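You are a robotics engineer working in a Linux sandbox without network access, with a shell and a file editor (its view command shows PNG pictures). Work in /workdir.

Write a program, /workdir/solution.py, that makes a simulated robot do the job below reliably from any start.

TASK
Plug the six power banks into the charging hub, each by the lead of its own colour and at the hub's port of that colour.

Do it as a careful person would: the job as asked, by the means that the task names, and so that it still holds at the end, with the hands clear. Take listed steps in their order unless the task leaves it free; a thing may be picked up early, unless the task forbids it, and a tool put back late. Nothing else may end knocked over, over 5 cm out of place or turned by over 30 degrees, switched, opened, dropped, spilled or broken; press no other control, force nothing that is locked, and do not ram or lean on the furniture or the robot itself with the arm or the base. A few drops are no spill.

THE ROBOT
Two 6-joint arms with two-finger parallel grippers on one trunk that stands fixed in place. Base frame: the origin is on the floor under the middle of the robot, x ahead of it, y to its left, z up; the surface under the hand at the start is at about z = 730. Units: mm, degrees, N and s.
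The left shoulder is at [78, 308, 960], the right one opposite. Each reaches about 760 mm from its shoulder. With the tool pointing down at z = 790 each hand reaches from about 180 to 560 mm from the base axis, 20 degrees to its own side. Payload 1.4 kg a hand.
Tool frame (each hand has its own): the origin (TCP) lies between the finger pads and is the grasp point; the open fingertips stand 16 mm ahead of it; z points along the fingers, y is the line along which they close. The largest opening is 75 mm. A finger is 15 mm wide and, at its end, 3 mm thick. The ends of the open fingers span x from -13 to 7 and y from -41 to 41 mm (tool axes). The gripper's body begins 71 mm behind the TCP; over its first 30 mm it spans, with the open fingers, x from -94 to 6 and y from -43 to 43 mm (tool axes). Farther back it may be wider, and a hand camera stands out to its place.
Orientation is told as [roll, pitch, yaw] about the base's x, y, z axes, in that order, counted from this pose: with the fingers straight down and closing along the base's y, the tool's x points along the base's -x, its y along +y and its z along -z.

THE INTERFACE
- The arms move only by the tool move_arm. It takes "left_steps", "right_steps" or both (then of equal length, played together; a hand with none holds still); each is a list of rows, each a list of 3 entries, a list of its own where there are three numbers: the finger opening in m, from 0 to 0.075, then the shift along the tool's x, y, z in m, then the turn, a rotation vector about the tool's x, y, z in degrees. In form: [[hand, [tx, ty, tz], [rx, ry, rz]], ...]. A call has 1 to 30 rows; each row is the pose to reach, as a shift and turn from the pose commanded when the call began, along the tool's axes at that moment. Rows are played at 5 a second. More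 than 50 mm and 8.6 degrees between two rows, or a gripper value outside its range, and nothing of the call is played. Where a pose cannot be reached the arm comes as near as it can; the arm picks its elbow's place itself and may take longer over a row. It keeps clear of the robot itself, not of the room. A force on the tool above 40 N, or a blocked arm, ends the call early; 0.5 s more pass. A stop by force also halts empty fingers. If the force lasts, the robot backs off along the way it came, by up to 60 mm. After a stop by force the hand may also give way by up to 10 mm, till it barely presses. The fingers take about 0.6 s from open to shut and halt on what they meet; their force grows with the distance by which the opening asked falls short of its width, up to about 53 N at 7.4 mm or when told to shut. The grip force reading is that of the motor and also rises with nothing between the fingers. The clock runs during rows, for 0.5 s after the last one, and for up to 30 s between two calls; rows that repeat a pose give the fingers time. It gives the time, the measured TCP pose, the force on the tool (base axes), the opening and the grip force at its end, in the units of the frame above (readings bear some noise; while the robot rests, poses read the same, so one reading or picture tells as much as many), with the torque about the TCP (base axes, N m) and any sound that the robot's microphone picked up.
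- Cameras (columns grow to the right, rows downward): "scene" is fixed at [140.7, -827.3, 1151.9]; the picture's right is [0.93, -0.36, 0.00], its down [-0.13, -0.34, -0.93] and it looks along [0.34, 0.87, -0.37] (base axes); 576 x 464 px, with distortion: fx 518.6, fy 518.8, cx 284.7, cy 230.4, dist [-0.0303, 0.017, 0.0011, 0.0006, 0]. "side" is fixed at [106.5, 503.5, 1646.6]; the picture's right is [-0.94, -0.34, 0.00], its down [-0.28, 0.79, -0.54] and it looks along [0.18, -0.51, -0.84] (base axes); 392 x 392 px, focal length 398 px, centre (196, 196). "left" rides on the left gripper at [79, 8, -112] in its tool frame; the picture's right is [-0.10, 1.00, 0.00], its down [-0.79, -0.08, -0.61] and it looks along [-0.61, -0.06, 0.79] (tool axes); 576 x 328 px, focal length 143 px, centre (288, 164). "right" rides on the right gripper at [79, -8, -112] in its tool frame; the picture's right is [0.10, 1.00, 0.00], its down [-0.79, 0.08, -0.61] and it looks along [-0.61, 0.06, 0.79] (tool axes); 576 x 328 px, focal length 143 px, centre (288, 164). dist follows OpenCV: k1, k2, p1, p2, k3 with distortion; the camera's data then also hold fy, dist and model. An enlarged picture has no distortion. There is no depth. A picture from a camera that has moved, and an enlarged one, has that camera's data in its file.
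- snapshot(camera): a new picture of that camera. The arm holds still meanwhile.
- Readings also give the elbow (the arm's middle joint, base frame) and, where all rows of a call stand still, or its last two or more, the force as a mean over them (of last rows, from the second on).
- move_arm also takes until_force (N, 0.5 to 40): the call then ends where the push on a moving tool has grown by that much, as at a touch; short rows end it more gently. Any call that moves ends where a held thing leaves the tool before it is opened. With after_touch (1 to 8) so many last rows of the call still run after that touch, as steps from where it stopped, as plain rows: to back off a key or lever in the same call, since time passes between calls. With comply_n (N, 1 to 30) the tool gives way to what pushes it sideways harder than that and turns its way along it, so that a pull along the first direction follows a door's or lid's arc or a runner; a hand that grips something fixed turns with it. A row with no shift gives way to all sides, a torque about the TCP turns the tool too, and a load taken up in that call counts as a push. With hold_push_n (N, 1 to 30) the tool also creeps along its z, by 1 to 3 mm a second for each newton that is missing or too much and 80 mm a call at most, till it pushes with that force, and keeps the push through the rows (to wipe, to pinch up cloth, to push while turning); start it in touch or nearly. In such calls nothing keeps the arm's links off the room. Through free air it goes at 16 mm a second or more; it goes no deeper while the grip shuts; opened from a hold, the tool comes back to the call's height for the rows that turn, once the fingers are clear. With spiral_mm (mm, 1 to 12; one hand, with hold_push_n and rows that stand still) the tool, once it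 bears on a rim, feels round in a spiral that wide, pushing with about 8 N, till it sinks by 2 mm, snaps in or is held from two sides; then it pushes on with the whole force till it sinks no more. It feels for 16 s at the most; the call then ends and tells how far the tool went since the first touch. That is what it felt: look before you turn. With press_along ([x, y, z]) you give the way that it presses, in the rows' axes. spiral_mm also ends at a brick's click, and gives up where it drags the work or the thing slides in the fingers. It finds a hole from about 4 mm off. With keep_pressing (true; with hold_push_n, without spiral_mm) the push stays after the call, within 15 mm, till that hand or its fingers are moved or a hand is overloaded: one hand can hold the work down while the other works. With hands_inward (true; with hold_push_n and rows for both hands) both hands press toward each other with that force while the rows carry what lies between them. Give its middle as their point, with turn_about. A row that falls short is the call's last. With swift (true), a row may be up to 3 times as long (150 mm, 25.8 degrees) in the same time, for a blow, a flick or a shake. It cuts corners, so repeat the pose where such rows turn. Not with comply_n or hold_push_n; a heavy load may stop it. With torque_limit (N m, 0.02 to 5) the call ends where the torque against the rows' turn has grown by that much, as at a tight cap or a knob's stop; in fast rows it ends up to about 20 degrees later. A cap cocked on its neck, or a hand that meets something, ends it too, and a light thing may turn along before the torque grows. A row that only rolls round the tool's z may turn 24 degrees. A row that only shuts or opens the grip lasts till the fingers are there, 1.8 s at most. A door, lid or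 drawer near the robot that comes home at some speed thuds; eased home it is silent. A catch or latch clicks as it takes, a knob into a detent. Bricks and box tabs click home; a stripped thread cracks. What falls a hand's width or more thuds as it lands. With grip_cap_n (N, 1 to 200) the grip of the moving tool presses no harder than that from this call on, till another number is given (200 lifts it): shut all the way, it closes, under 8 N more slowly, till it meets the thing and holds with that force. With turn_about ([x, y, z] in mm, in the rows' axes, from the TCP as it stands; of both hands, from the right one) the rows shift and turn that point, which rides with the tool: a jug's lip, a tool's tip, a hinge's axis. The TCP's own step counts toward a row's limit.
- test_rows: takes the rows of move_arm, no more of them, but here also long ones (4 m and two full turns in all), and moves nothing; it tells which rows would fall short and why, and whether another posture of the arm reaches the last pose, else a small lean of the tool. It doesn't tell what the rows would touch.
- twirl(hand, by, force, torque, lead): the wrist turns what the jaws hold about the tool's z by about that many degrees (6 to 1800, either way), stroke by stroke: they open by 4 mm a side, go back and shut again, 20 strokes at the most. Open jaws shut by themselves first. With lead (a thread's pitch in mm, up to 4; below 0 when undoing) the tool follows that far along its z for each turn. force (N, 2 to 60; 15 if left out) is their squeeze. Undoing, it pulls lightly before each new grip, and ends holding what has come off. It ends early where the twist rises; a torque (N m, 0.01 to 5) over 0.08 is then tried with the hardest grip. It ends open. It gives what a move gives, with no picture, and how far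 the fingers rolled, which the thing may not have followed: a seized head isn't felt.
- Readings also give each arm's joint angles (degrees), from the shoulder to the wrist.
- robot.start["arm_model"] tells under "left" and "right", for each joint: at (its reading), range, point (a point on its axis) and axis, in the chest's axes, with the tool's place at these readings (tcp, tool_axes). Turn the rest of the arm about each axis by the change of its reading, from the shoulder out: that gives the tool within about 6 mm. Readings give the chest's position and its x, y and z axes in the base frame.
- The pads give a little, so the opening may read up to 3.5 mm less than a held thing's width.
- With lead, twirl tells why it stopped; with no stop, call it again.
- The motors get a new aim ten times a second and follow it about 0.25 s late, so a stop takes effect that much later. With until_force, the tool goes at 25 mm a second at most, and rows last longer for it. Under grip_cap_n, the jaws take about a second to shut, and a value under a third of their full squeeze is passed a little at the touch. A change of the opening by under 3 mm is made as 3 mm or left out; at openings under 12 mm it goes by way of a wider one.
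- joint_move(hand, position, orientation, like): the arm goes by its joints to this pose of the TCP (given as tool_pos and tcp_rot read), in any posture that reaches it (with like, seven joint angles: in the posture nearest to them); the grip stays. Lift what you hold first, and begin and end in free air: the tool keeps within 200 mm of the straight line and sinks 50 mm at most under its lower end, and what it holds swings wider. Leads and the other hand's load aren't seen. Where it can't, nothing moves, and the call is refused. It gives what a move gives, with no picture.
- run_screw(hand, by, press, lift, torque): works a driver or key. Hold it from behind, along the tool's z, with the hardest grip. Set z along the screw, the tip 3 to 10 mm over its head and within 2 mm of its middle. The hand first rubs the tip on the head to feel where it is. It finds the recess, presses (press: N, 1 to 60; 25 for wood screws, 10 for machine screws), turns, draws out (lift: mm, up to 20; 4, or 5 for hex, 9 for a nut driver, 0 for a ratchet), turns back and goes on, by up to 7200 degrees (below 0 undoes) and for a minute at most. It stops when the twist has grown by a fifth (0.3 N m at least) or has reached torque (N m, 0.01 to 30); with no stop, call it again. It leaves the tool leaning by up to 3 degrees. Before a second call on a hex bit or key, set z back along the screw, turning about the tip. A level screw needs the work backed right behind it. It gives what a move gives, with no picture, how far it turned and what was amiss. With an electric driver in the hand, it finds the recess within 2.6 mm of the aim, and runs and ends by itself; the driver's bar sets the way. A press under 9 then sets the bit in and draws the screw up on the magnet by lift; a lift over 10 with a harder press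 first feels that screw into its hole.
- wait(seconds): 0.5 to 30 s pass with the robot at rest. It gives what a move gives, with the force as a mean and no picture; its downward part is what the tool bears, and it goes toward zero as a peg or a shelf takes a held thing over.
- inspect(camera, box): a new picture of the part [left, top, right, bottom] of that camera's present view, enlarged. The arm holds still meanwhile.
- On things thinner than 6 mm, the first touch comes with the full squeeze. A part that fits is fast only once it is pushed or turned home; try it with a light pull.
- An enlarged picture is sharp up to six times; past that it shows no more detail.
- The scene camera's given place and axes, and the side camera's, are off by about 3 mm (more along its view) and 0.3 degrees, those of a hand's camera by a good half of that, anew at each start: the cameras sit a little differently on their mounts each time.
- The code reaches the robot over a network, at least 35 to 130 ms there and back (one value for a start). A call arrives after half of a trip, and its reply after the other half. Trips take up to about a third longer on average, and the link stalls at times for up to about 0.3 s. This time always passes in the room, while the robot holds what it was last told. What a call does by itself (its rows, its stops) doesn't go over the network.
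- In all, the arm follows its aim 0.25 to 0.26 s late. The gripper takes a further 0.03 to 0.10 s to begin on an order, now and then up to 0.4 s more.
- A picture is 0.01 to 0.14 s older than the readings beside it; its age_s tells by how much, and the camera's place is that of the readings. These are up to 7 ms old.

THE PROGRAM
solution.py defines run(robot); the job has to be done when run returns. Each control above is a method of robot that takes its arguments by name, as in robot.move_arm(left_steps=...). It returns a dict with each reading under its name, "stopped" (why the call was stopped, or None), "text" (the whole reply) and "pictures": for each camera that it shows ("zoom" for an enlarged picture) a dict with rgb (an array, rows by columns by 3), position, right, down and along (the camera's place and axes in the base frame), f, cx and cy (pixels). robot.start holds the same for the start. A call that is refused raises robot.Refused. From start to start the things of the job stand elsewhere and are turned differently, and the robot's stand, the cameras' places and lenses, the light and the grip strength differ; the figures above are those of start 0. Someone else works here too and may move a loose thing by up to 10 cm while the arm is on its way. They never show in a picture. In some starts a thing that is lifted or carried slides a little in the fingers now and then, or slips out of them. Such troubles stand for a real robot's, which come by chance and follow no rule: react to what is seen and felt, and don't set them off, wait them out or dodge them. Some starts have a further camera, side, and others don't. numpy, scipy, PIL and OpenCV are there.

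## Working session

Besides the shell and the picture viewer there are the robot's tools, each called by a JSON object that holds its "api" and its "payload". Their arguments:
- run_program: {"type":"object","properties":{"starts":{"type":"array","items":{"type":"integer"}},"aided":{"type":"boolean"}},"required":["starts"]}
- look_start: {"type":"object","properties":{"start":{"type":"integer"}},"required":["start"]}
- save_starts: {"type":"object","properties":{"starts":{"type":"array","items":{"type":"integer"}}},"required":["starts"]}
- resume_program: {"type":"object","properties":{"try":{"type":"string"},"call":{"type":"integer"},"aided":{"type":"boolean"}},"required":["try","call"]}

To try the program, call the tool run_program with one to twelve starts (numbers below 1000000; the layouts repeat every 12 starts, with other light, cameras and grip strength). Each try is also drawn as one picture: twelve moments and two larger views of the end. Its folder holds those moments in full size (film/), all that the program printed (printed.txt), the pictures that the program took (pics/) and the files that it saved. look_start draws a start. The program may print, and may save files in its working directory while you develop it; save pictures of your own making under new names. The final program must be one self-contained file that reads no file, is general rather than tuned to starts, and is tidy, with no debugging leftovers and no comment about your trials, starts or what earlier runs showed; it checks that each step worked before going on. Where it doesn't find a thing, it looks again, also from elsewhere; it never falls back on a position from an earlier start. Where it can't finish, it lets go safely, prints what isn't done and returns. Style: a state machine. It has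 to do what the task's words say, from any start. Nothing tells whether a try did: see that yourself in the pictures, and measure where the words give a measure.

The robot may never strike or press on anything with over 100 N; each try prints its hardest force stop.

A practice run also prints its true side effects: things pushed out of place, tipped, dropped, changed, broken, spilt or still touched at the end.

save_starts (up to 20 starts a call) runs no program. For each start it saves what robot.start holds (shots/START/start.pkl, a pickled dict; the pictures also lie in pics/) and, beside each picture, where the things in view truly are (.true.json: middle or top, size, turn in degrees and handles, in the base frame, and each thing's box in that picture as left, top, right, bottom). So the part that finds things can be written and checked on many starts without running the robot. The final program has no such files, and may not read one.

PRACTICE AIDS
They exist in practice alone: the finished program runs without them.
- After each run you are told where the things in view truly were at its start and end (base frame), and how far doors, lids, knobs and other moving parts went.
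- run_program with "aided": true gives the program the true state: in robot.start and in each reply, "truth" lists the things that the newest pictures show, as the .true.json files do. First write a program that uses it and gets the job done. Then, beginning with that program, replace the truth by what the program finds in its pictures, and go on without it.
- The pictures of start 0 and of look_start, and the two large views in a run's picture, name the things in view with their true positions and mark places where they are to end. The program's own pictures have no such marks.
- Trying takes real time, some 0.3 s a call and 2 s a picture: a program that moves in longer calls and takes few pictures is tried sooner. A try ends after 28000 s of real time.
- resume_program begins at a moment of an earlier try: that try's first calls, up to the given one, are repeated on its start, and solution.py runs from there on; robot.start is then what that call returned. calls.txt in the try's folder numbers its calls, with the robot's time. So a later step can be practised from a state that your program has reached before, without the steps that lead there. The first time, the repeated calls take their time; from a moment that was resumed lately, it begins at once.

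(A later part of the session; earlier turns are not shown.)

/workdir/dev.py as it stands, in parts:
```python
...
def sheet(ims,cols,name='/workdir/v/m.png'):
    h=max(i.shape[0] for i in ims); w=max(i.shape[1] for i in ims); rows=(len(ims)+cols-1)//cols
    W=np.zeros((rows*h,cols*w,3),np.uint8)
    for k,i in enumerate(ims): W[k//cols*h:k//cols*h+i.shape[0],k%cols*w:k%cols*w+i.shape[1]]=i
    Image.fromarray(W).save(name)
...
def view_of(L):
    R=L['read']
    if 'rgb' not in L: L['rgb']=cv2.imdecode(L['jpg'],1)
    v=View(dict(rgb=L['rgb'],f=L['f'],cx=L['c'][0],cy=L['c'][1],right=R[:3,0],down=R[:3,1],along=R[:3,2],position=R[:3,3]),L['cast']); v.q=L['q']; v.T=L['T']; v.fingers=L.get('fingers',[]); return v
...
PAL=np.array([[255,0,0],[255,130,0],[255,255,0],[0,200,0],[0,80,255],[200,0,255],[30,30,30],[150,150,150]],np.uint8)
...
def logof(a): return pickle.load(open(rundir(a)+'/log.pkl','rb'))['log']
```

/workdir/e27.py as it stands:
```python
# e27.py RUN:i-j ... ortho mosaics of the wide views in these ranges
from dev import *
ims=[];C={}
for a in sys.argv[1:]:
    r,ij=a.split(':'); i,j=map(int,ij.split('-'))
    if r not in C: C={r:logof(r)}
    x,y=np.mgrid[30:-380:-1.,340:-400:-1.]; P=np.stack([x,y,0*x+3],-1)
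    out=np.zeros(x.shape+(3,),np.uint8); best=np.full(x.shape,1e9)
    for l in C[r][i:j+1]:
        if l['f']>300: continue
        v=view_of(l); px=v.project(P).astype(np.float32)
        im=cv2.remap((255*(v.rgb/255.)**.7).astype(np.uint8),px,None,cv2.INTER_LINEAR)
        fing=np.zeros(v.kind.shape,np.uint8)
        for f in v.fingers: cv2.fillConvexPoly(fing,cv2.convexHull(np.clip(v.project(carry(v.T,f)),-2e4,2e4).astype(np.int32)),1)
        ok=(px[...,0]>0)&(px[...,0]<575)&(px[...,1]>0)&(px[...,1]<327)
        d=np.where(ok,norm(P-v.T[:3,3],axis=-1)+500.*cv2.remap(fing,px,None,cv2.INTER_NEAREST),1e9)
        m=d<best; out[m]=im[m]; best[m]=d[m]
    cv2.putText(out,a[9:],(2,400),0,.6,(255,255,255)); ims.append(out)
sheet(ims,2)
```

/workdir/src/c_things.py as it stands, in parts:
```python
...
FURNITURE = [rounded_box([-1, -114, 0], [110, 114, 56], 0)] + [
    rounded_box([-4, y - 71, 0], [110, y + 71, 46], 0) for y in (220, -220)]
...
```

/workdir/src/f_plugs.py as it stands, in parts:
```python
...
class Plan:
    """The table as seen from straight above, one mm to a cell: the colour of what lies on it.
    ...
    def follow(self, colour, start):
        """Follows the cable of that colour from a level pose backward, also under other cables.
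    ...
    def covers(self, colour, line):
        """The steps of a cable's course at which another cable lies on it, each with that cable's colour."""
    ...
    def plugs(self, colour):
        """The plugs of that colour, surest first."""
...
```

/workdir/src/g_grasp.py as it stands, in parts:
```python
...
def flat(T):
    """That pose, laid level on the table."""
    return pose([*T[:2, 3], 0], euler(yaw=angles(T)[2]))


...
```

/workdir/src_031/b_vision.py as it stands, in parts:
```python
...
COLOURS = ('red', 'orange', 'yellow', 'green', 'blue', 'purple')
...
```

```bash
cd /workdir && python e20.py 033
```

```text
== 033_start1

brypgo
@36 bS (-60,67,-19) t1.27#17 L firm co1.0 ly5x0.88#23 g11.2 go2 !snap F21>7.2
@73 bL (-72,12,56) t1.49#33 L firm ly2x0.74#36 g14.7 go3 !snap F22>9.2
rypgo
@120 rL trace HOIST L src(-59,195) at(-285,191) to(-310,200) c1.0 h255 y-3>0#53 p2.3
@136 rL (-101,270,14) t1.55#57 L firm ly2x0.89#60 g14.7 go1 !snap F22>8.8
@165 rS (-94,183,66) t1.46#69 L firm ly2x0.89#72 g11.2 go2 !snap F21>7.1
ypgo
@210 yS trace HOIST L src(-48,-80) at(-253,4) to(-310,-80) c1.9 h247 y-16>45#88 p3.2
@226 yL (-156,92,45) t1.45#92 L firm ly2x0.77#95 g14.8 go5 !snap F22>9.4
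@264 yS (-128,55,62) t1.35#108 L firm ly2x0.81#111 g11.2 go2 !snap F21>7.0
pgo
@309 pS (-99,-148,18) t1.17#127 R firm co4.3 sn16 ly2x0.89#130 g11.2 go4 F21>0.5 go5s !snap F21>7.1
@368 pL (-59,-181,44) t1.33#152 awk3.5
@371 pL trace R src(-59,-181) at(-93,-215) by(-28,-28) c-3.3#154 p3.1
@385 pL (-80,-204,40) t1.33#158 R firm ly2x0.79#161 g14.7 go1 !snap F22>7.6
og
@428 oL (-132,243,35) t1.34#176 L firm ly2x0.81#179 g14.7 go2 !snap F22>8.4
@460 oS (-132,240,76) t1.47#189 L firm drop ly2x0.86#194 g11.4
@484 oS (-186,153,78) t1.45#197 R firm ly2x0.86#200 g11.3 go2 !snap F21>7.0
@516 gL lost#210 T:it is not where it was seen
@523 gL lost#213
@526 gL trace HOIST R src(-311,-289) at(-172,-281) to(-330,140) c7.5 h303 y-167>-45#219 p13.0 T:the fingers shut to 13 mm on its
@551 gL lost#224
@554 gL trace HOIST R src(-311,-289) at(-168,-280) to(-330,140) c8.8 h335 y-163>-45#230 p14.8 T:the fingers shut to 15 mm on its
@577 gL (-134,-270,10) t1.15#234 awk7.6
@580 gL trace R src(-134,-270) at(-189,-278) by(-82,22) c-1.7#236 p16.0 T:the fingers shut to 16 mm on its
@593 gL (-134,-270,10) t1.25#240 awk8.2
@596 gL trace R src(-134,-270) at(-182,-277) by(-72,126) c-0.4#242 p16.0 T:the fingers shut to 16 mm on its
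@609 gL (-134,-268,10) t1.20#246 R firm sw25 co3.0 drop ly5x0.91#254 g14.8
@639 gL (-94,-56,43) t1.51#257 L firm co8.2 sn23 sh4 ly2x0.84#260 g14.8 go2 !snap F22>9.3
@673 gS (-137,-257,-78) t1.39#270 R firm drop ly2x0.83#275 g11.2
@696 gS (-140,-208,-75) t1.32#278 L firm ly2x0.81#281 g11.3 go4 F21>0.7 go3 !snap F21>6.8
review gL0.6 gS-0.2 bL0.1 bS0.8 rL0.6 rS-0.2 pL1.1 pS-3.5 yL-0.2 yS-0.2 oL0.3 oS1.5 ly2x0.81#281 g11.2 F21>8.6
review gL0.3 gS0.3 bL0.1 bS1.3 rL0.3 rS0.3 pL0.6 pS1.3 yL-0.2 yS-0.2 oL0.3 oS1.5
> finish  @830 1036s
real 1365s cpu 91s calls 832 sim 1039
== 33_start11

ypborg
@36 yS trace HOIST R src(-128,-62) at(-324,10) to(-310,-20) c1.8 h271 y-23>0#17 p3.2
@54 yS (-94,-100,-20) t1.20#21 awk7.2
@57 yS trace HOIST L src(-94,-100) at(-295,-50) to(-290,-80) c3.0 h271 y-20>59#23 p3.0
@77 yS (-165,106,50) t1.60#28 L firm sw40 co3.6 ly3x0.18#32 T:it is not where it was seen
pboryg
@108 pL (-57,-155,26) t1.33#41 R firm ly2x0.88#44 g14.9 go2 !snap F22>8.0
@140 pS (-46,-106,-45) t1.48#54 R firm ly2x0.84#57 g11.3 go4 !snap F21>8.0
boryg
@189 bS lost#75 T:it is not where it was seen
obryg
@210 oL trace L src(-104,236) at(-199,225) by(-68,-18) c-2.1#84 p15.7 T:the fingers shut to 16 mm on its
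obryg
@238 oL (-100,239,5) t1.50#94 L firm ly3x0.84#98 g14.9 go5 !snap F22>9.3
@279 oS (-138,252,70) t1.47#111 hook36
@282 oS trace R src(-138,252) at(-184,92) by(-0,-190) c-0.4#113 p3.2
@297 oS (-166,71,84) t1.57#117 hook9
@300 oS trace R src(-166,71) at(-176,-4) by(22,-82) c-2.4#119 p2.7
@314 oS (-160,-4,81) t1.35#123 hook6
@317 oS trace R src(-160,-4) at(-172,-75) by(14,-53) c-1.5#125 p3.2
@331 oS (-162,-47,88) t1.41#129 R firm co2.0 ly2x0.83#132 g11.1 go4 !snap F21>7.1
rbyg
@380 rL trace HOIST R src(-147,-72) at(-161,-280) to(-310,-100) c2.4 h247 y87>45#150 p15.1 T:the fingers shut to 15 mm on its
yrbg
@407 yL trace R src(-155,-111) at(-223,-165) by(-53,-14) c-1.9#160 p11.9 T:the fingers shut to 12 mm on its
rybg
@434 rL trace HOIST R src(-147,-70) at(-158,-282) to(-290,-100) c2.7 h247 y89>45#170 p14.9 T:the fingers shut to 15 mm on its
yrbg
@461 yL (-155,-110,47) t1.21#180 awk13.4
@464 yL trace R src(-155,-110) at(-228,-170) by(-60,-60) c-1.7#182 p7.3 T:the fingers shut to 7 mm on its 
rbyg
@491 rL trace HOIST R src(-148,-69) at(-163,-282) to(-310,-100) c3.0 h247 y84>45#192 p12.4 T:the fingers shut to 12 mm on its
rybg
@518 rS (-133,-86,98) t1.07#202 hook22
@521 rS trace HOIST R src(-133,-86) at(-173,-286) to(-310,-180) c2.2 h247 y74>45#204 p6.5 T:the fingers shut to 6 mm on its 
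yrbg
@548 yL (-156,-111,49) t1.28#214 awk13.1
@551 yL trace R src(-156,-111) at(-228,-172) by(-50,-87) c-1.5#216 p3.2
@565 yL (-210,-194,61) t1.57#220 R firm co2.2 sn25 ly2x0.88#223 g14.9 go1 !snap F22>8.6
@595 yS (-262,-88,156) t1.60#232 awk2.4
@602 yS trace R src(-262,-88) at(-203,-109) by(92,92) c1.1#236 p3.0
@616 yS (-173,-15,137) t1.53#240 awk-0.0
@623 yS trace R src(-173,-15) at(-107,-82) by(22,82) c13.3#244 p3.2
@637 yS (-186,17,141) t1.58#248 awk-0.0
@644 yS trace R src(-186,17) at(-150,-14) by(-95,-164) c5.7#252 p2.2
@658 yS (-290,-172,-180) t1.56#256 awk-0.0
@662 yS trace R src(-290,-172) at(-242,-171) by(95,164) c1.0#258 p7.8 T:the fingers shut to 8 mm on its 
@676 yS (-291,-173,180) t1.58#262 awk-0.0
@680 yS trace R src(-291,-173) at(-243,-173) by(95,164) c1.0#264 p7.8 T:the fingers shut to 8 mm on its 
@694 yS (-292,-173,179) t1.54#268 awk-0.0
@698 yS trace R src(-292,-173) at(-244,-174) by(88,152) c0.9#270 p7.8 T:the fingers shut to 8 mm on its 
gyrb
@726 gL trace HOIST R src(-73,-225) at(-276,-326) to(-290,-180) c2.6 h247 y20>59#280 p2.7
@747 gL (-161,26,54) t1.18#286 L firm sw20 co2.8 ly5x0.86#292 g14.9 go5 !snap F22>9.0
@794 gS (-125,-2,-25) t1.24#305 L firm sn16 ly3x0.83#309 g11.3 go2 !snap F21>7.1
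yrb
@842 yS (-295,-198,-162) t1.56#325 awk-0.0
@846 yS trace R src(-295,-198) at(-248,-185) by(88,152) c0.7#327 p2.4
@860 yS (-214,-23,171) t1.56#331 awk-0.0
@863 yS trace L src(-214,-23) at(-160,-31) by(72,126) c4.0#333 p2.4
@878 yS (-141,105,136) t1.54#337 L at6/180 co3.0 drop ly2x0.75#340 g11.3
@897 yS (-172,80,107) t1.60#343 awk-0.0
@905 yS trace R src(-172,80) at(-146,22) by(-88,-152) c1.0#347 p2.4
@919 yS (-281,-85,144) t1.62#351 awk-0.0
@926 yS trace R src(-281,-85) at(-241,-112) by(45,-169) c0.8#355 p1.9 !left T:the right arm was stopped: stopp
byr
@954 bS trace HOIST L src(-75,26) at(-180,-101) to(-310,-160) c5.4 h319 y64>45#365 p3.2
@972 bL (-170,11,39) t1.51#369 L firm ly2x0.88#372 g14.9 go4 !snap F22>9.1
@1007 bS (-36,-39,-55) t1.03#384 awk7.8
@1010 bS trace L src(-36,-39) at(-68,7) by(-42,74) c-2.7#386 p3.5
@1024 bS (-32,-33,-59) t1.18#390 awk16.2
@1027 bS trace L src(-32,-33) at(-73,36) by(-50,87) c-2.4#392 p2.7
@1041 bS (-94,3,-105) t1.42#396 awk-0.0
@1048 bS trace L src(-94,3) at(-121,115) by(39,-10) c7.0#400 p3.2
@1062 bS (-94,-17,-110) t1.38#404 awk0.9
@1069 bS trace L src(-94,-17) at(-79,29) by(-102,102) c3.3#408 p3.2
@1083 bS (-212,78,-142) t1.50#412 awk-0.0
@1090 bS trace L src(-212,78) at(-175,107) by(80,-139) c5.1#416 p3.2
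@1104 bS (-125,-39,-105) t1.42#420 awk0.0
@1111 bS trace R src(-125,-39) at(-113,7) by(-102,102) c0.9#424 p3.2
@1126 bS (-241,61,-138) t1.54#428 awk-0.0
@1134 bS trace L src(-241,61) at(-206,94) by(130,0) c1.1#432 p3.2
@1148 bS (-143,30,-133) t1.46#436 awk-0.0
@1155 bS trace L src(-143,30) at(-111,65) by(-139,80) c5.9#440 p3.2
@1169 bS (-281,104,-134) t1.19#444 awk-0.0
@1176 bS trace L src(-281,104) at(-248,139) by(95,164) c0.6#448 p2.7
@1190 bS (-206,290,-180) t1.42#452 awk-0.0
@1193 bS trace L src(-206,290) at(-158,291) by(97,-26) c2.6#454 p3.2
@1207 bS (-121,277,176) t1.42#458 L at6/180 co3.0 drop ly2x0.78#463 g11.1
@1230 bS (-146,283,124) t1.37#466 L at6/180 co3.0 drop ly2x0.73#471 g11.3
@1253 bS (-175,294,112) t1.43#474 awk-0.0
@1260 bS trace L src(-175,294) at(-154,251) by(18,-68) c7.2#478 p3.2
@1274 bS (-192,237,145) t1.28#482 L at6/180 co3.0 drop ly3x0.81#488 g11.3
@1300 bS
MAXCALLS
real 2363s cpu 205s calls 1301 sim 1816
== 033_start3

rygpbo
@36 rL (-47,197,-39) t1.51#17 L firm ly2x0.91#20 g14.7 go1 !snap F22>8.9
@65 rS (-78,148,31) t1.53#29 L firm ly2x0.81#32 g11.2 go1 !snap F21>6.6
gypbo
@108 gL trace HOIST R src(-54,-203) at(-213,-151) to(-310,-220) c5.6 h319 y-16>0#47 p8.4 T:the fingers shut to 8 mm on its 
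ygpbo
@136 yS (-33,-54,15) t1.35#57 L firm sn17 ly2x0.89#60 g11.2 go3 !snap F21>6.9
@172 yL (-47,-5,-44) t1.38#71 awk3.0
@175 yL trace L src(-47,-5) at(-130,91) by(-92,92) c-1.8#73 p2.2
@189 yL (-179,89,-80) t1.39#77 L firm sw10 co2.4 ly3x0.79#81 g14.7 go4 !snap F22>8.9
gpbo
@241 gL trace HOIST R src(-54,-204) at(-217,-150) to(-350,-60) c4.4 h311 y-18>0#99 p3.3
@258 gL (-138,-10,6) t1.13#103 L firm co3.1 sn19 ly2x0.89#106 g14.7 go1 !snap F22>8.4
@289 gS (-83,-16,-15) t1.25#115 L firm sw10 co6.9 sn11 sh8 ly6x0.66#122 g11.2 go2 !snap F21>7.0
pbo
@344 pL (-88,-121,-99) t1.16#138 awk2.8
@347 pL trace L src(-88,-121) at(-66,29) by(-28,28) c1.2#140 p3.3
@363 pL trace L src(-92,-90) at(-109,-28) by(-50,50) c1.3#144 p3.1
@377 pL trace L src(-135,-39) at(-156,21) by(-111,30) c0.4#148 p3.1
@404 pS (-318,4,176) t1.11#158 R at-6/0 co3.0 drop SHORT SHORT SHORT SHORT SHORT SHORT SHORT SHORT T:a finger came down on it
bpo
@445 bS trace HOIST L src(-40,80) at(-258,129) to(-310,100) c1.9 h247 y-16>-45#170 p2.9
@462 bL (-175,-76,-48) t1.42#174 L firm ly3x0.84#178 g14.7 go1 !snap F22>8.3
@493 bS (-152,-23,-73) t1.41#187 L firm drop ly2x0.73#192 g11.2
@518 bS (-90,-83,-68) t1.32#195 R firm ly2x0.75#198 g11.2 go3 !snap F21>7.4
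op
@566 oL (-118,249,5) t1.56#215 L firm co1.0 ly2x0.87#218 g14.7 go1 !snap F22>8.8
@596 oS (-133,249,76) t1.43#227 L firm drop ly2x0.83#232 g11.2
@619 oS (-175,181,70) t1.33#235 R firm ly3x0.84#239 g11.4 go2 !snap F21>7.7
@656 pL (-293,19,-121) t1.17#250 L firm sn19 ly2x0.53#253 g14.7 go5 !snap F22>8.6
@695 pS (-309,4,-176) t1.18#266 hook44
@698 pS trace L src(-309,4) at(-253,10) by(97,-26) c-2.4#268 p3.1
@712 pS (-221,-18,-176) t1.23#272 awk-0.0
@715 pS trace
@719 pS (-221,-18,-176) t1.33#276 awk-0.0
@722 pS trace L src(-221,-18) at(-173,-13) by(-30,111) c9.3#278 p3.3
@736 pS (-254,106,165) t1.22#282 awk-0.0
@740 pS trace L src(-254,106) at(-200,92) by(-0,-190) c1.3#284 p3.3
@755 pS (-254,-99,-164) t1.23#288 awk-0.0
@762 pS trace L src(-254,-99) at(-201,-82) by(0,190) c1.3#292 p3.3
@776 pS (-266,94,-160) t1.24#296 awk-0.0
@783 pS trace L src(-266,94) at(-220,107) by(41,154) c-0.5#300 p15.6 T:the fingers shut to 16 mm on its
@796 pS (-267,92,-160) t1.16#304 awk-0.0
@803 pS trace L src(-267,92) at(-222,107) by(41,154) c-0.6#308 p12.3 T:the fingers shut to 12 mm on its
@816 pS (-267,92,-163) t1.15#312 awk-0.0
@823 pS trace L src(-267,92) at(-221,106) by(45,-169) c1.2#316 p7.9 T:the fingers shut to 8 mm on its 
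@836 pS (-268,95,-164) t1.20#320 awk-0.0
@843 pS trace L src(-268,95) at(-214,110) by(80,-139) c1.4#324 p11.7 T:the fingers shut to 12 mm on its
@856 pS (-269,96,-164) t1.20#328 awk-0.0
@863 pS trace L src(-269,96) at(-223,108) by(41,154) c-0.3#332 p2.6
@877 pS (-229,258,154) t1.20#336 awk-0.0
@880 pS trace L src(-229,258) at(-186,238) by(-49,-184) c4.4#338 p0.7
@910 pS (-299,84,-167) t0.96#349 awk-0.0
@917 pS trace L src(-299,84) at(-237,99) by(80,139) c1.1#353 p3.3
@931 pS (-224,224,161) t0.97#357 awk-0.0
@934 pS trace T:no hand can get at it
@942 pS (-223,226,161) t0.99#362 awk-0.0
@945 pS trace T:no hand can get at it
review gL0.6 gS0.3 bL0.1 bS2.8 rL-0.4 rS0.8 pL0.6 yL0.3 yS-1.2 oL0.3 oS3.1
> finish  @979 1352s
real 1753s cpu 118s calls 981 sim 1356
== 033_start9

rypbog
@36 rS (-158,40,-6) t1.17#17 L firm ly2x0.89#20 g11.2 go1 !snap F21>7.2
@65 rL (-135,103,-75) t1.42#29 L firm sn9 ly2x0.84#32 g14.9 go4 !snap F22>9.0
ypbgo
@115 yS trace HOIST R src(-98,-42) at(-286,-159) to(-310,-140) c1.6 h263 y35>-14#50 p2.5
@132 yL trace HOIST R src(-99,-233) at(-298,-178) to(-310,-140) c2.1 h279 y-20>-14#54 p2.8
@148 yL (-82,-219,-21) t1.55#58 R firm ly2x0.82#61 g14.9 go1 !snap F22>7.7
@177 yS (-106,-214,-36) t1.58#70 L firm ly2x0.89#73 g11.2 go3 !snap F21>7.6
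pbgo
@225 pL (-57,-137,-15) t1.38#90 L firm ly3x0.91#94 g14.9 go4 !snap F22>8.5
@264 pS (-51,-108,-14) t1.49#106 R firm ly2x0.89#109 g11.2 go4 !snap F21>7.6
bog
@314 bS trace HOIST L src(-59,88) at(-272,20) to(-330,80) c1.7 h255 y14>-29#127 p2.8 SHORT !blk T:the left arm was stopped: stoppe
gbo
@348 gL (-167,-210,11) t1.39#137 R firm drop ly2x0.91#142 g14.9
@372 gL (-143,-158,22) t1.46#145 L firm ly2x0.91#148 g14.9 go3 !snap F22>8.8
@409 gS (-147,-248,-66) t1.47#159 L firm ly2x0.81#162 g11.2 go1 !snap F21>6.5
ob
@453 oL (-163,206,-12) t1.51#177 L firm ly2x0.93#180 g14.9 go1 !snap F22>8.4
@482 oS (-143,234,73) t1.43#189 L firm drop ly2x0.86#194 g11.2
@505 oS (-231,152,86) t1.53#197 R firm ly2x0.89#200 g11.2 go2 !snap F21>7.3
@541 bL lost#212 T:it is not where it was seen
@552 bL lost#217
@555 bL trace HOIST L src(-242,18) at(-186,-80) to(-330,-160) c4.0 h295 y170>45#223 p4.3
@594 bS trace HOIST L src(-106,22) at(-281,76) to(-310,120) c1.6 h255 y-35>-45#233 p3.1
@611 bL (-137,-38,-45) t1.47#237 L firm ly2x0.91#240 g14.9 go1 !snap F22>8.5
@640 bS (-106,-7,-66) t1.20#249 L firm co2.9 ly2x0.73#252 g11.2 go3 !snap F21>7.0
review gL0.3 gS0.0 bL0.1 bS-1.2 rL0.1 rS-0.5 pL0.6 pS1.0 yL-0.2 yS-0.7 oL0.1 oS0.5
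> finish  @699 935s
real 1248s cpu 59s calls 701 sim 938
```

```bash
cd /workdir && grep -h "pinch\|pulled" runs/033_start*/out.txt | grep pinch | awk '{print}' | sort -k2 -n | tail -32; python e27.py 033_start11:6-17 033_start11:18-23 033_start11:24-40 033_start11:64-84 033_start11:100-113 033_start11:138-150 && cp v/m.png v/a.png
```

```text
  pinch 3.2 [1.5 0.5 0.0] [-0.2 0.3 2.3]
  pinch 3.2 [1.7 -4.5 0.0] [0.0 0.4 -0.0]
  pinch 3.2 [2.3 -6.0 0.0] [-0.2 0.4 0.0]
  pinch 3.2 [2.7 -4.4 0.0] [2.6 0.9 1.2]
  pinch 3.2 [2.9 1.0 0.0] [-0.7 0.0 0.9]
  pinch 3.3 [-0.7 12.4 0.0] [1.7 2.4 -0.9]
  pinch 3.3 [-0.8 1.5 0.0] [0.8 -1.3 3.2]
  pinch 3.3 [1.1 -0.8 0.0] [-0.1 -3.6 1.8]
  pinch 3.3 [2.1 -1.1 0.0] [-0.1 0.1 0.7]
  pinch 3.3 [2.3 -1.4 0.0] [0.1 0.6 1.5]
  pinch 3.3 [2.5 -0.7 0.0] [1.2 -1.2 1.1]
  pinch 3.5 [1.5 -0.7 0.0] [0.7 -0.8 0.6]
  pinch 4.3 [2.3 2.2 0.0] [1.5 -1.8 1.1]
  pinch 6.5 [-0.6 -0.9 0.0] [0.6 -3.1 2.0]
  pinch 7.3 [-4.7 -3.2 0.0] [-0.2 -3.4 3.0]
  pinch 7.8 [1.2 -1.7 0.0] [-1.1 -3.2 3.2]
  pinch 7.8 [1.5 -1.6 0.0] [-0.1 -2.5 3.1]
  pinch 7.8 [2.8 -1.0 0.0] [0.7 -2.7 3.0]
  pinch 7.9 [3.3 -0.7 0.0] [-0.0 0.8 1.4]
  pinch 8.4 [-2.2 1.7 0.0] [0.4 -1.7 3.2]
  pinch 11.7 [2.9 0.6 0.0] [-0.3 1.1 1.4]
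  pinch 11.9 [0.4 -2.4 0.0] [-2.1 -2.7 2.7]
  pinch 12.3 [2.8 0.1 0.0] [-0.3 -0.1 1.4]
  pinch 12.4 [-2.2 -0.3 0.0] [0.2 -3.5 2.0]
  pinch 13.0 [2.5 -5.1 0.0] [0.7 -0.0 2.9]
  pinch 14.8 [-0.4 -4.2 0.0] [2.3 1.2 2.5]
  pinch 14.9 [-3.8 -2.5 0.0] [-0.6 -1.0 2.1]
  pinch 15.1 [-2.2 -1.7 0.0] [-0.2 -1.0 2.1]
  pinch 15.6 [-2.3 0.6 0.0] [-0.7 0.8 1.5]
  pinch 15.7 [-2.8 1.2 0.0] [-0.2 0.6 2.1]
  pinch 16.0 [-0.3 1.0 0.0] [1.8 -0.1 3.0]
  pinch 16.0 [0.5 1.2 0.0] [-0.8 -0.2 2.8]
```

View /workdir/v/a.png

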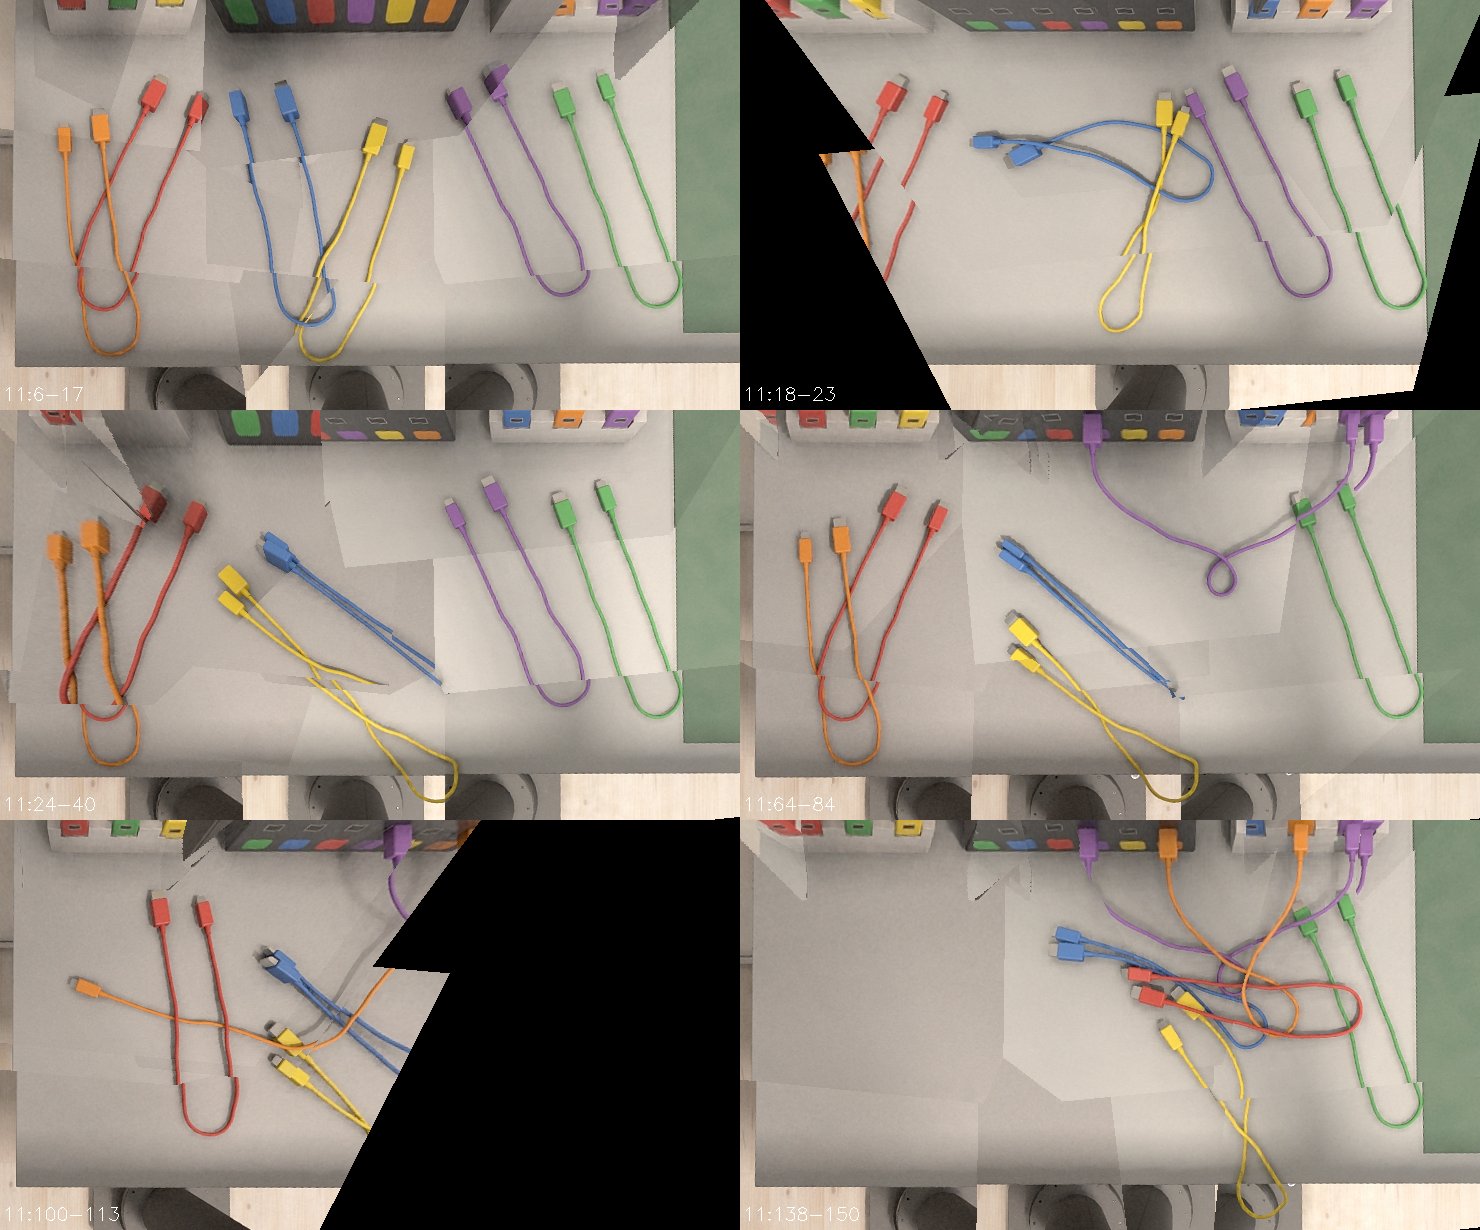

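```bash
cd /workdir && python - <<'EOF'
import cv2,numpy as np
a=[cv2.imread('runs/032_start3/hoist%d.jpg'%k) for k in (1,2)]+[cv2.imread('runs/032_start7/hoist2.jpg'),cv2.imread('runs/032_start1/hoist1.jpg')]
print([x.shape for x in a])
rows=[]
for x in a:
    w=x.shape[1]//4
    rows.append(np.concatenate([x[40:,k*w+60:k*w+460] for k in range(4)],1))
cv2.imwrite('v/a.png',np.concatenate(rows[:3],0))
EOF
```

```text
[(461, 2304, 3), (461, 2304, 3), (461, 2304, 3), (461, 2304, 3)]
```

View /workdir/v/a.png

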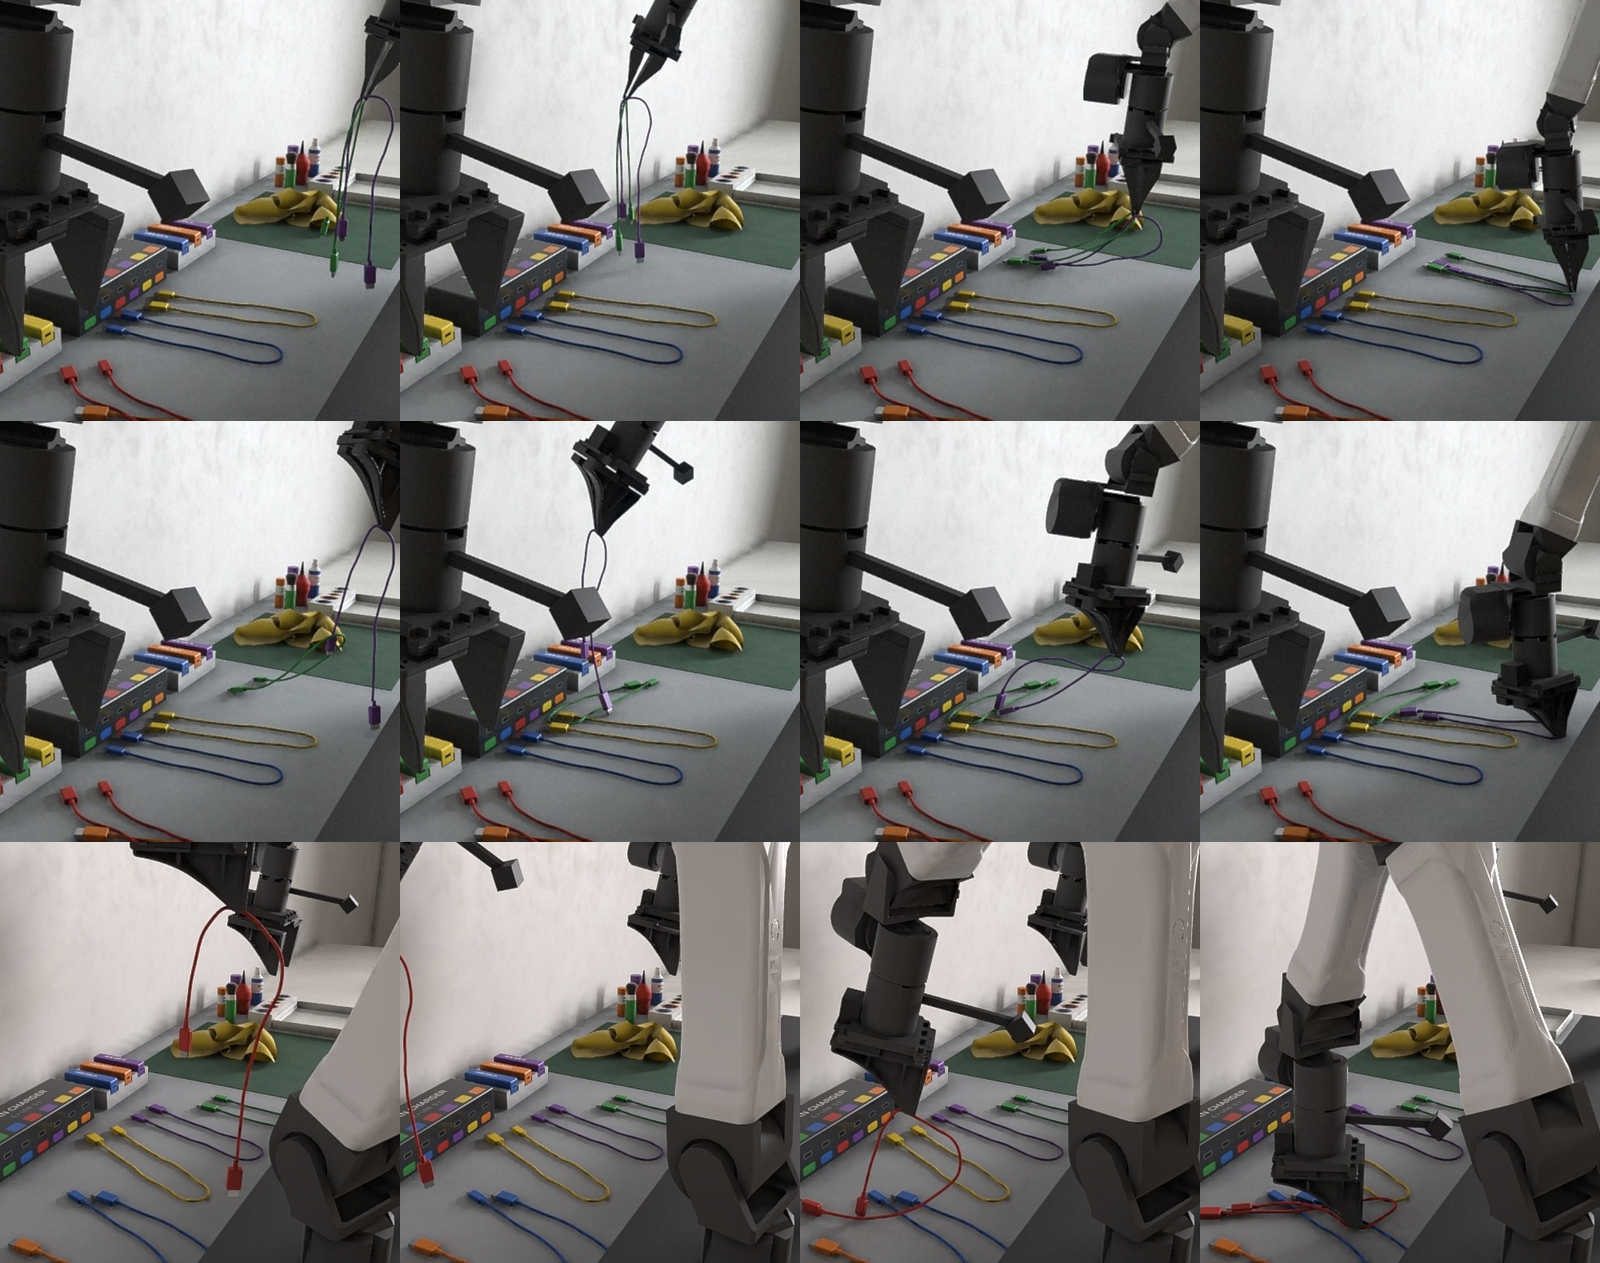

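```bash
cd /workdir && cat e24.py; cat dev.py; ls runs | tr '\n' ' '
```

```text
# e24.py RUN:idx,idx ... plans merged from these views; traces from every plug and the places where it lies under another cable
from dev import *
ims=[];C={}
for a in sys.argv[1:]:
    r,ii=a.split(':')
    if r not in C: C={r:logof(r)}
    plan=None; plugs=[]
    for i in ii.split(','):
        v=view_of(C[r][int(i)]); plan=Plan(v,FURNITURE,(),plan)
        plugs+=[p for c in range(6) for p in plan.plugs(c) if p.T[0,3]<-22 and all(norm(p.T[:3,3]-o.T[:3,3])>15 for o in plugs)]
    im=cv2.resize(PAL[plan.kind][::-1,::-1][:330,60:760],None,fx=1.25,fy=1.25,interpolation=cv2.INTER_NEAREST).copy()
    P=lambda p:(int((399-p[1]-60)*1.25),int((-1-p[0])*1.25))
    t=time.time()
    for p in plugs:
        line=plan.follow(p.colour,flat(p.T))
        for q in line: cv2.circle(im,P(q),0,(0,0,0),-1)
        for i,c in plan.covers(p.colour,line).items(): cv2.circle(im,P(line[i]),9,PAL[c].tolist(),2)
    print(len(plugs),time.time()-t)
    cv2.putText(im,a,(2,400),0,.5,(255,255,255)); ims.append(im)
sheet(ims,2)
import pickle,glob,time,json,sys
dbg=print
from PIL import Image
for f in sorted(glob.glob('/workdir/src/[a-y]_*.py')): exec(compile(open(f).read(),f,'exec'))
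np.set_printoptions(suppress=True,linewidth=170,precision=2)
def draw(view, T, parts, edges=(), scale=2, flip=True):
    im = cv2.resize(view.rgb, None, fx=scale, fy=scale, interpolation=cv2.INTER_CUBIC)
    P = lambda u: tuple(int(round(v)) for v in (u + 0.5) * scale - 0.5)
    for p in parts:
        got = p.outline(view, T, 0.5)
        if got:
            for u in got[1]: cv2.circle(im, P(u), 0, (255, 255, 255), -1)
    for e in edges:
        if e.view is view:
            for u, r in zip(e.pixels, e.misfit(T)): cv2.circle(im, P(u), 2 if scale>1.5 else 1, (0, 255, 255) if abs(r) < 0.8 else (255, 0, 255), -1)
    return im[::-1, ::-1] if flip else im
def sheet(ims,cols,name='/workdir/v/m.png'):
    h=max(i.shape[0] for i in ims); w=max(i.shape[1] for i in ims); rows=(len(ims)+cols-1)//cols
    W=np.zeros((rows*h,cols*w,3),np.uint8)
    for k,i in enumerate(ims): W[k//cols*h:k//cols*h+i.shape[0],k%cols*w:k%cols*w+i.shape[1]]=i
    Image.fromarray(W).save(name)
def lastrun(n=1): return sorted(glob.glob('/workdir/runs/*'))[-n]
def view_of(L):
    R=L['read']
    if 'rgb' not in L: L['rgb']=cv2.imdecode(L['jpg'],1)
    v=View(dict(rgb=L['rgb'],f=L['f'],cx=L['c'][0],cy=L['c'][1],right=R[:3,0],down=R[:3,1],along=R[:3,2],position=R[:3,3]),L['cast']); v.q=L['q']; v.T=L['T']; v.fingers=L.get('fingers',[]); return v
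class Fake:
    def __init__(s,n): s.start=pickle.load(open(f'/workdir/shots/{n%12}/start.pkl','rb'))

PAL=np.array([[255,0,0],[255,130,0],[255,255,0],[0,200,0],[0,80,255],[200,0,255],[30,30,30],[150,150,150]],np.uint8)
def rundir(a): return sorted(glob.glob('/workdir/runs/%s*'%a))[0]
def logof(a): return pickle.load(open(rundir(a)+'/log.pkl','rb'))['log']
002_start7 003_start0 004_start0 005_start0 006_start0 007_start0 008_start0 009_start0 010_start0 010_start5 011_start0 012_start0 013_start0 014_start0 014_start1 014_start10 014_start11 014_start2 014_start3 014_start4 014_start5 014_start6 014_start7 014_start8 014_start9 015_start0 016_start0 017_start0 018_start0 019_start0 020_start0 020_start1 020_start2 020_start3 021_start0 021_start1 021_start2 021_start3 022_start0 023_start0 023_start1 023_start2 023_start3 024_start0 024_start3 024_start4 024_start5 025_start0 025_start3 025_start4 025_start5 026_start0 026_start3 026_start4 026_start6 027_start6 028_start6 029_start6 030_start1 030_start2 030_start3 030_start8 031_start10 031_start11 031_start7 031_start9 032_start1 032_start3 032_start7 032_start8 033_start1 033_start11 033_start3 033_start9 
```

```bash
cd /workdir && cat > e33.py <<'EOF'
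# initial crossing patterns
from dev import *
runs=sys.argv[1:] or '026_start0 033_start1 030_start2 033_start3 026_start4 025_start5 026_start6 032_start7 032_start8 033_start9 031_start10 033_start11'.split()
ims=[]
for r in runs:
    L=logof(r); idx=[i for i,l in enumerate(L[:18]) if l['tag']=='scan']
    plan=None; plugs={}
    for i in idx:
        v=view_of(L[i]); plan=Plan(v,FURNITURE,(),plan)
        for c in range(6):
            for p in plan.plugs(c):
                k=(c,p.shape.name)
                if p.T[0,3]<-22 and (k not in plugs or p.trust>plugs[k].trust): plugs[k]=p
    im=cv2.resize(PAL[plan.kind][::-1,::-1][20:400,60:740],None,fx=.8,fy=.8,interpolation=cv2.INTER_NEAREST).copy()
    P=lambda p:(int((399-p[1]-60)*.8),int((-21-p[0])*.8))
    lines={c:plan.follow(c,flat(plugs[c,'large'].T)) for c in range(6) if (c,'large') in plugs}
    out=[]
    for c,line in lines.items():
        cov=plan.covers(c,line); s=''
        for d,other in lines.items():
            if d==c: continue
            dist=norm(line[:,None]-other,axis=2).min(1); near=dist<4.5
            i=0
            while i<len(near):
                if near[i]:
                    j=i
                    while j+1<len(near) and near[j+1]: j+=1
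                    s+=' %s%d%s%s'%(COLOURS[d][0],(i+j)//2,'U' if any(i-1<=k<=j+1 for k in cov) else 'o','' if j-i<5 else '(%d)'%(j-i)); i=j
                i+=1
        for i,k in cov.items(): cv2.circle(im,P(line[i]),6,PAL[k].tolist(),1)
        if s: out.append('%s[%d]:%s'%(COLOURS[c],len(line),s))
    print(r,len(idx),' | '.join(out))
    cv2.putText(im,r,(2,300),0,.5,(255,255,255)); ims.append(im)
sheet(ims,3)
EOF
python e33.py
```

```text
026_start0 3 red[49]: o23U o47o | orange[110]: r26o r64U b49U(9) | blue[110]: o67U(8)
033_start1 7 red[110]: o41U o65o | orange[107]: r30o r47U
030_start2 7 yellow[110]: b31U b64o b92U | blue[110]: y10o y83U y107o p50U p59U | purple[110]: b63o b72o
033_start3 7 red[110]: o27o o44o o64o o79o | orange[110]: r8U r25U r82U r97U | green[110]: p26U(5) p50o p57U p74o | purple[110]: g17o(5) g39U g78o g84U
026_start4 4 yellow[110]: b29U b48U | blue[110]: y38o y62o
025_start5 3 
026_start6 3 Traceback (most recent call last):
  File "/workdir/e33.py", line 14, in <module>
    im=cv2.resize(PAL[plan.kind][::-1,::-1][20:400,60:740],None,fx=.8,fy=.8,interpolation=cv2.INTER_NEAREST).copy()
                      ^^^^^^^^^
AttributeError: 'NoneType' object has no attribute 'kind'
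```

```bash
cd /workdir && sed -i "s/if l\['tag'\]=='scan'\]/if l['tag']=='scan' and l['f']<300]/; s/L\[:18\]/L[:22]/" e33.py && sed -i "s/    plan=None; plugs={}/    plan=None; plugs={}\n    if not idx: idx=[i for i,l in enumerate(L) if l['tag']=='table']/" e33.py && python e33.py 014_start0 033_start1 030_start2 033_start3 014_start4 014_start5 014_start6 032_start7 032_start8 033_start9 031_start10 033_start11
```

```text
014_start0 4 
033_start1 7 red[110]: o41U o65o | orange[107]: r30o r47U
030_start2 7 yellow[110]: b31U b64o b92U | blue[110]: y10o y83U y107o p50U p59U | purple[110]: b63o b72o
033_start3 7 red[110]: o27o o44o o64o o79o | orange[110]: r8U r25U r82U r97U | green[110]: p26U(5) p50o p57U p74o | purple[110]: g17o(5) g39U g78o g84U
014_start4 4 yellow[110]: b29U b49U | blue[110]: y37o y63o
014_start5 4 
014_start6 4 
032_start7 3 
032_start8 3 
033_start9 7 red[110]: b94o | yellow[110]: p17o p34U p93o p107o | blue[110]: r71U(5) | purple[109]: y36U y51o y78U y88U
031_start10 7 red[110]: o20o o34o | orange[110]: r44U r59U | yellow[110]: b19U b36U b74U b87U p86U(10) | blue[110]: y28o y46o y64o y81o p47o p57U | purple[110]: y67U(9) b58o b69U
033_start11 8 red[110]: o26U o51o(10) o70U | orange[110]: r16o r40o r82U(10)
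```

```bash
cd /workdir && python e27.py 014_start0:0-40 030_start2:6-16 014_start4:0-40 014_start5:0-40 014_start6:0-40 033_start9:6-16 031_start10:6-16 033_start11:6-16 && cp v/m.png v/a.png
```

```text
(no output)
```

View /workdir/v/a.png

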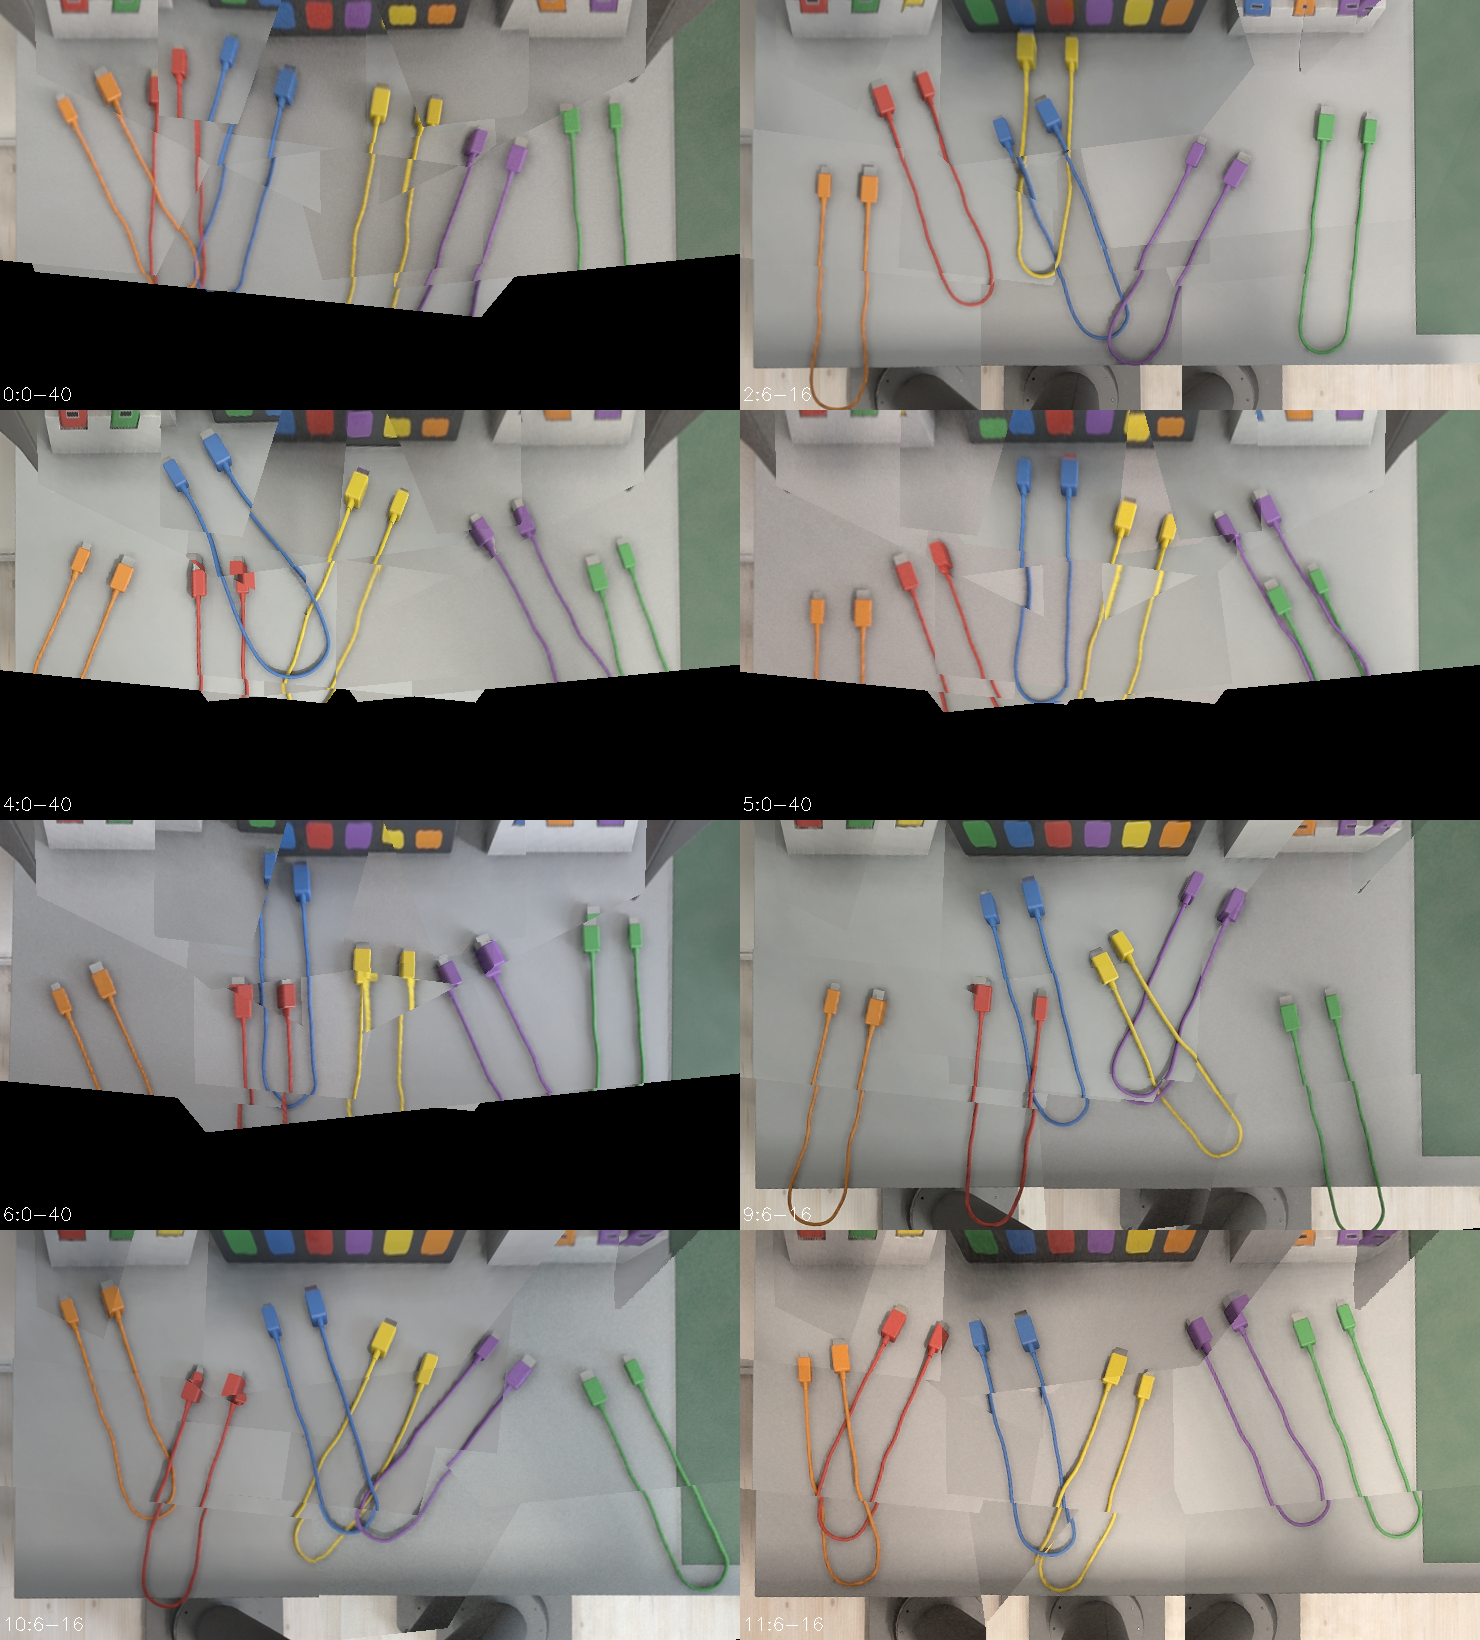

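```bash
cd /workdir && cat e16.py | head -20; python e16.py 033_start11:259,151,337,343,458,466,474 033_start3:317,301 && cp v/m.png v/a.png; python e27.py 033_start11:225-232 033_start11:333-337 033_start11:452-458 033_start11:464-478 033_start3:124-138 033_start1:202-219 && cp v/m.png v/b.png
```

```text
# e16.py RUN:idx,idx ... full pictures, rotated, with plug outline and port mark
from dev import *
ims=[]; C={}
for a in sys.argv[1:]:
  r,ii=a.split(':')
  if r not in C: C={r:logof(r)}
  for i in ii.split(','):
    L=C[r][int(i)]; v=view_of(L); v.rgb=(255*(v.rgb/255.)**.7).astype(np.uint8)
    if 'plug' in L:
        shape=SMALL if L.get('shape')=='small' else LARGE
        im=draw(v,L['plug'],[Part(shape.body,2)],(),1,True).copy()
    else: im=v.rgb[::-1,::-1].copy()
    cv2.putText(im,r[9:]+':'+i+' '+L['tag'],(2,14),0,.5,(255,255,255)); ims.append(im)
sheet(ims,3 if len(ims)>4 else 2)
```

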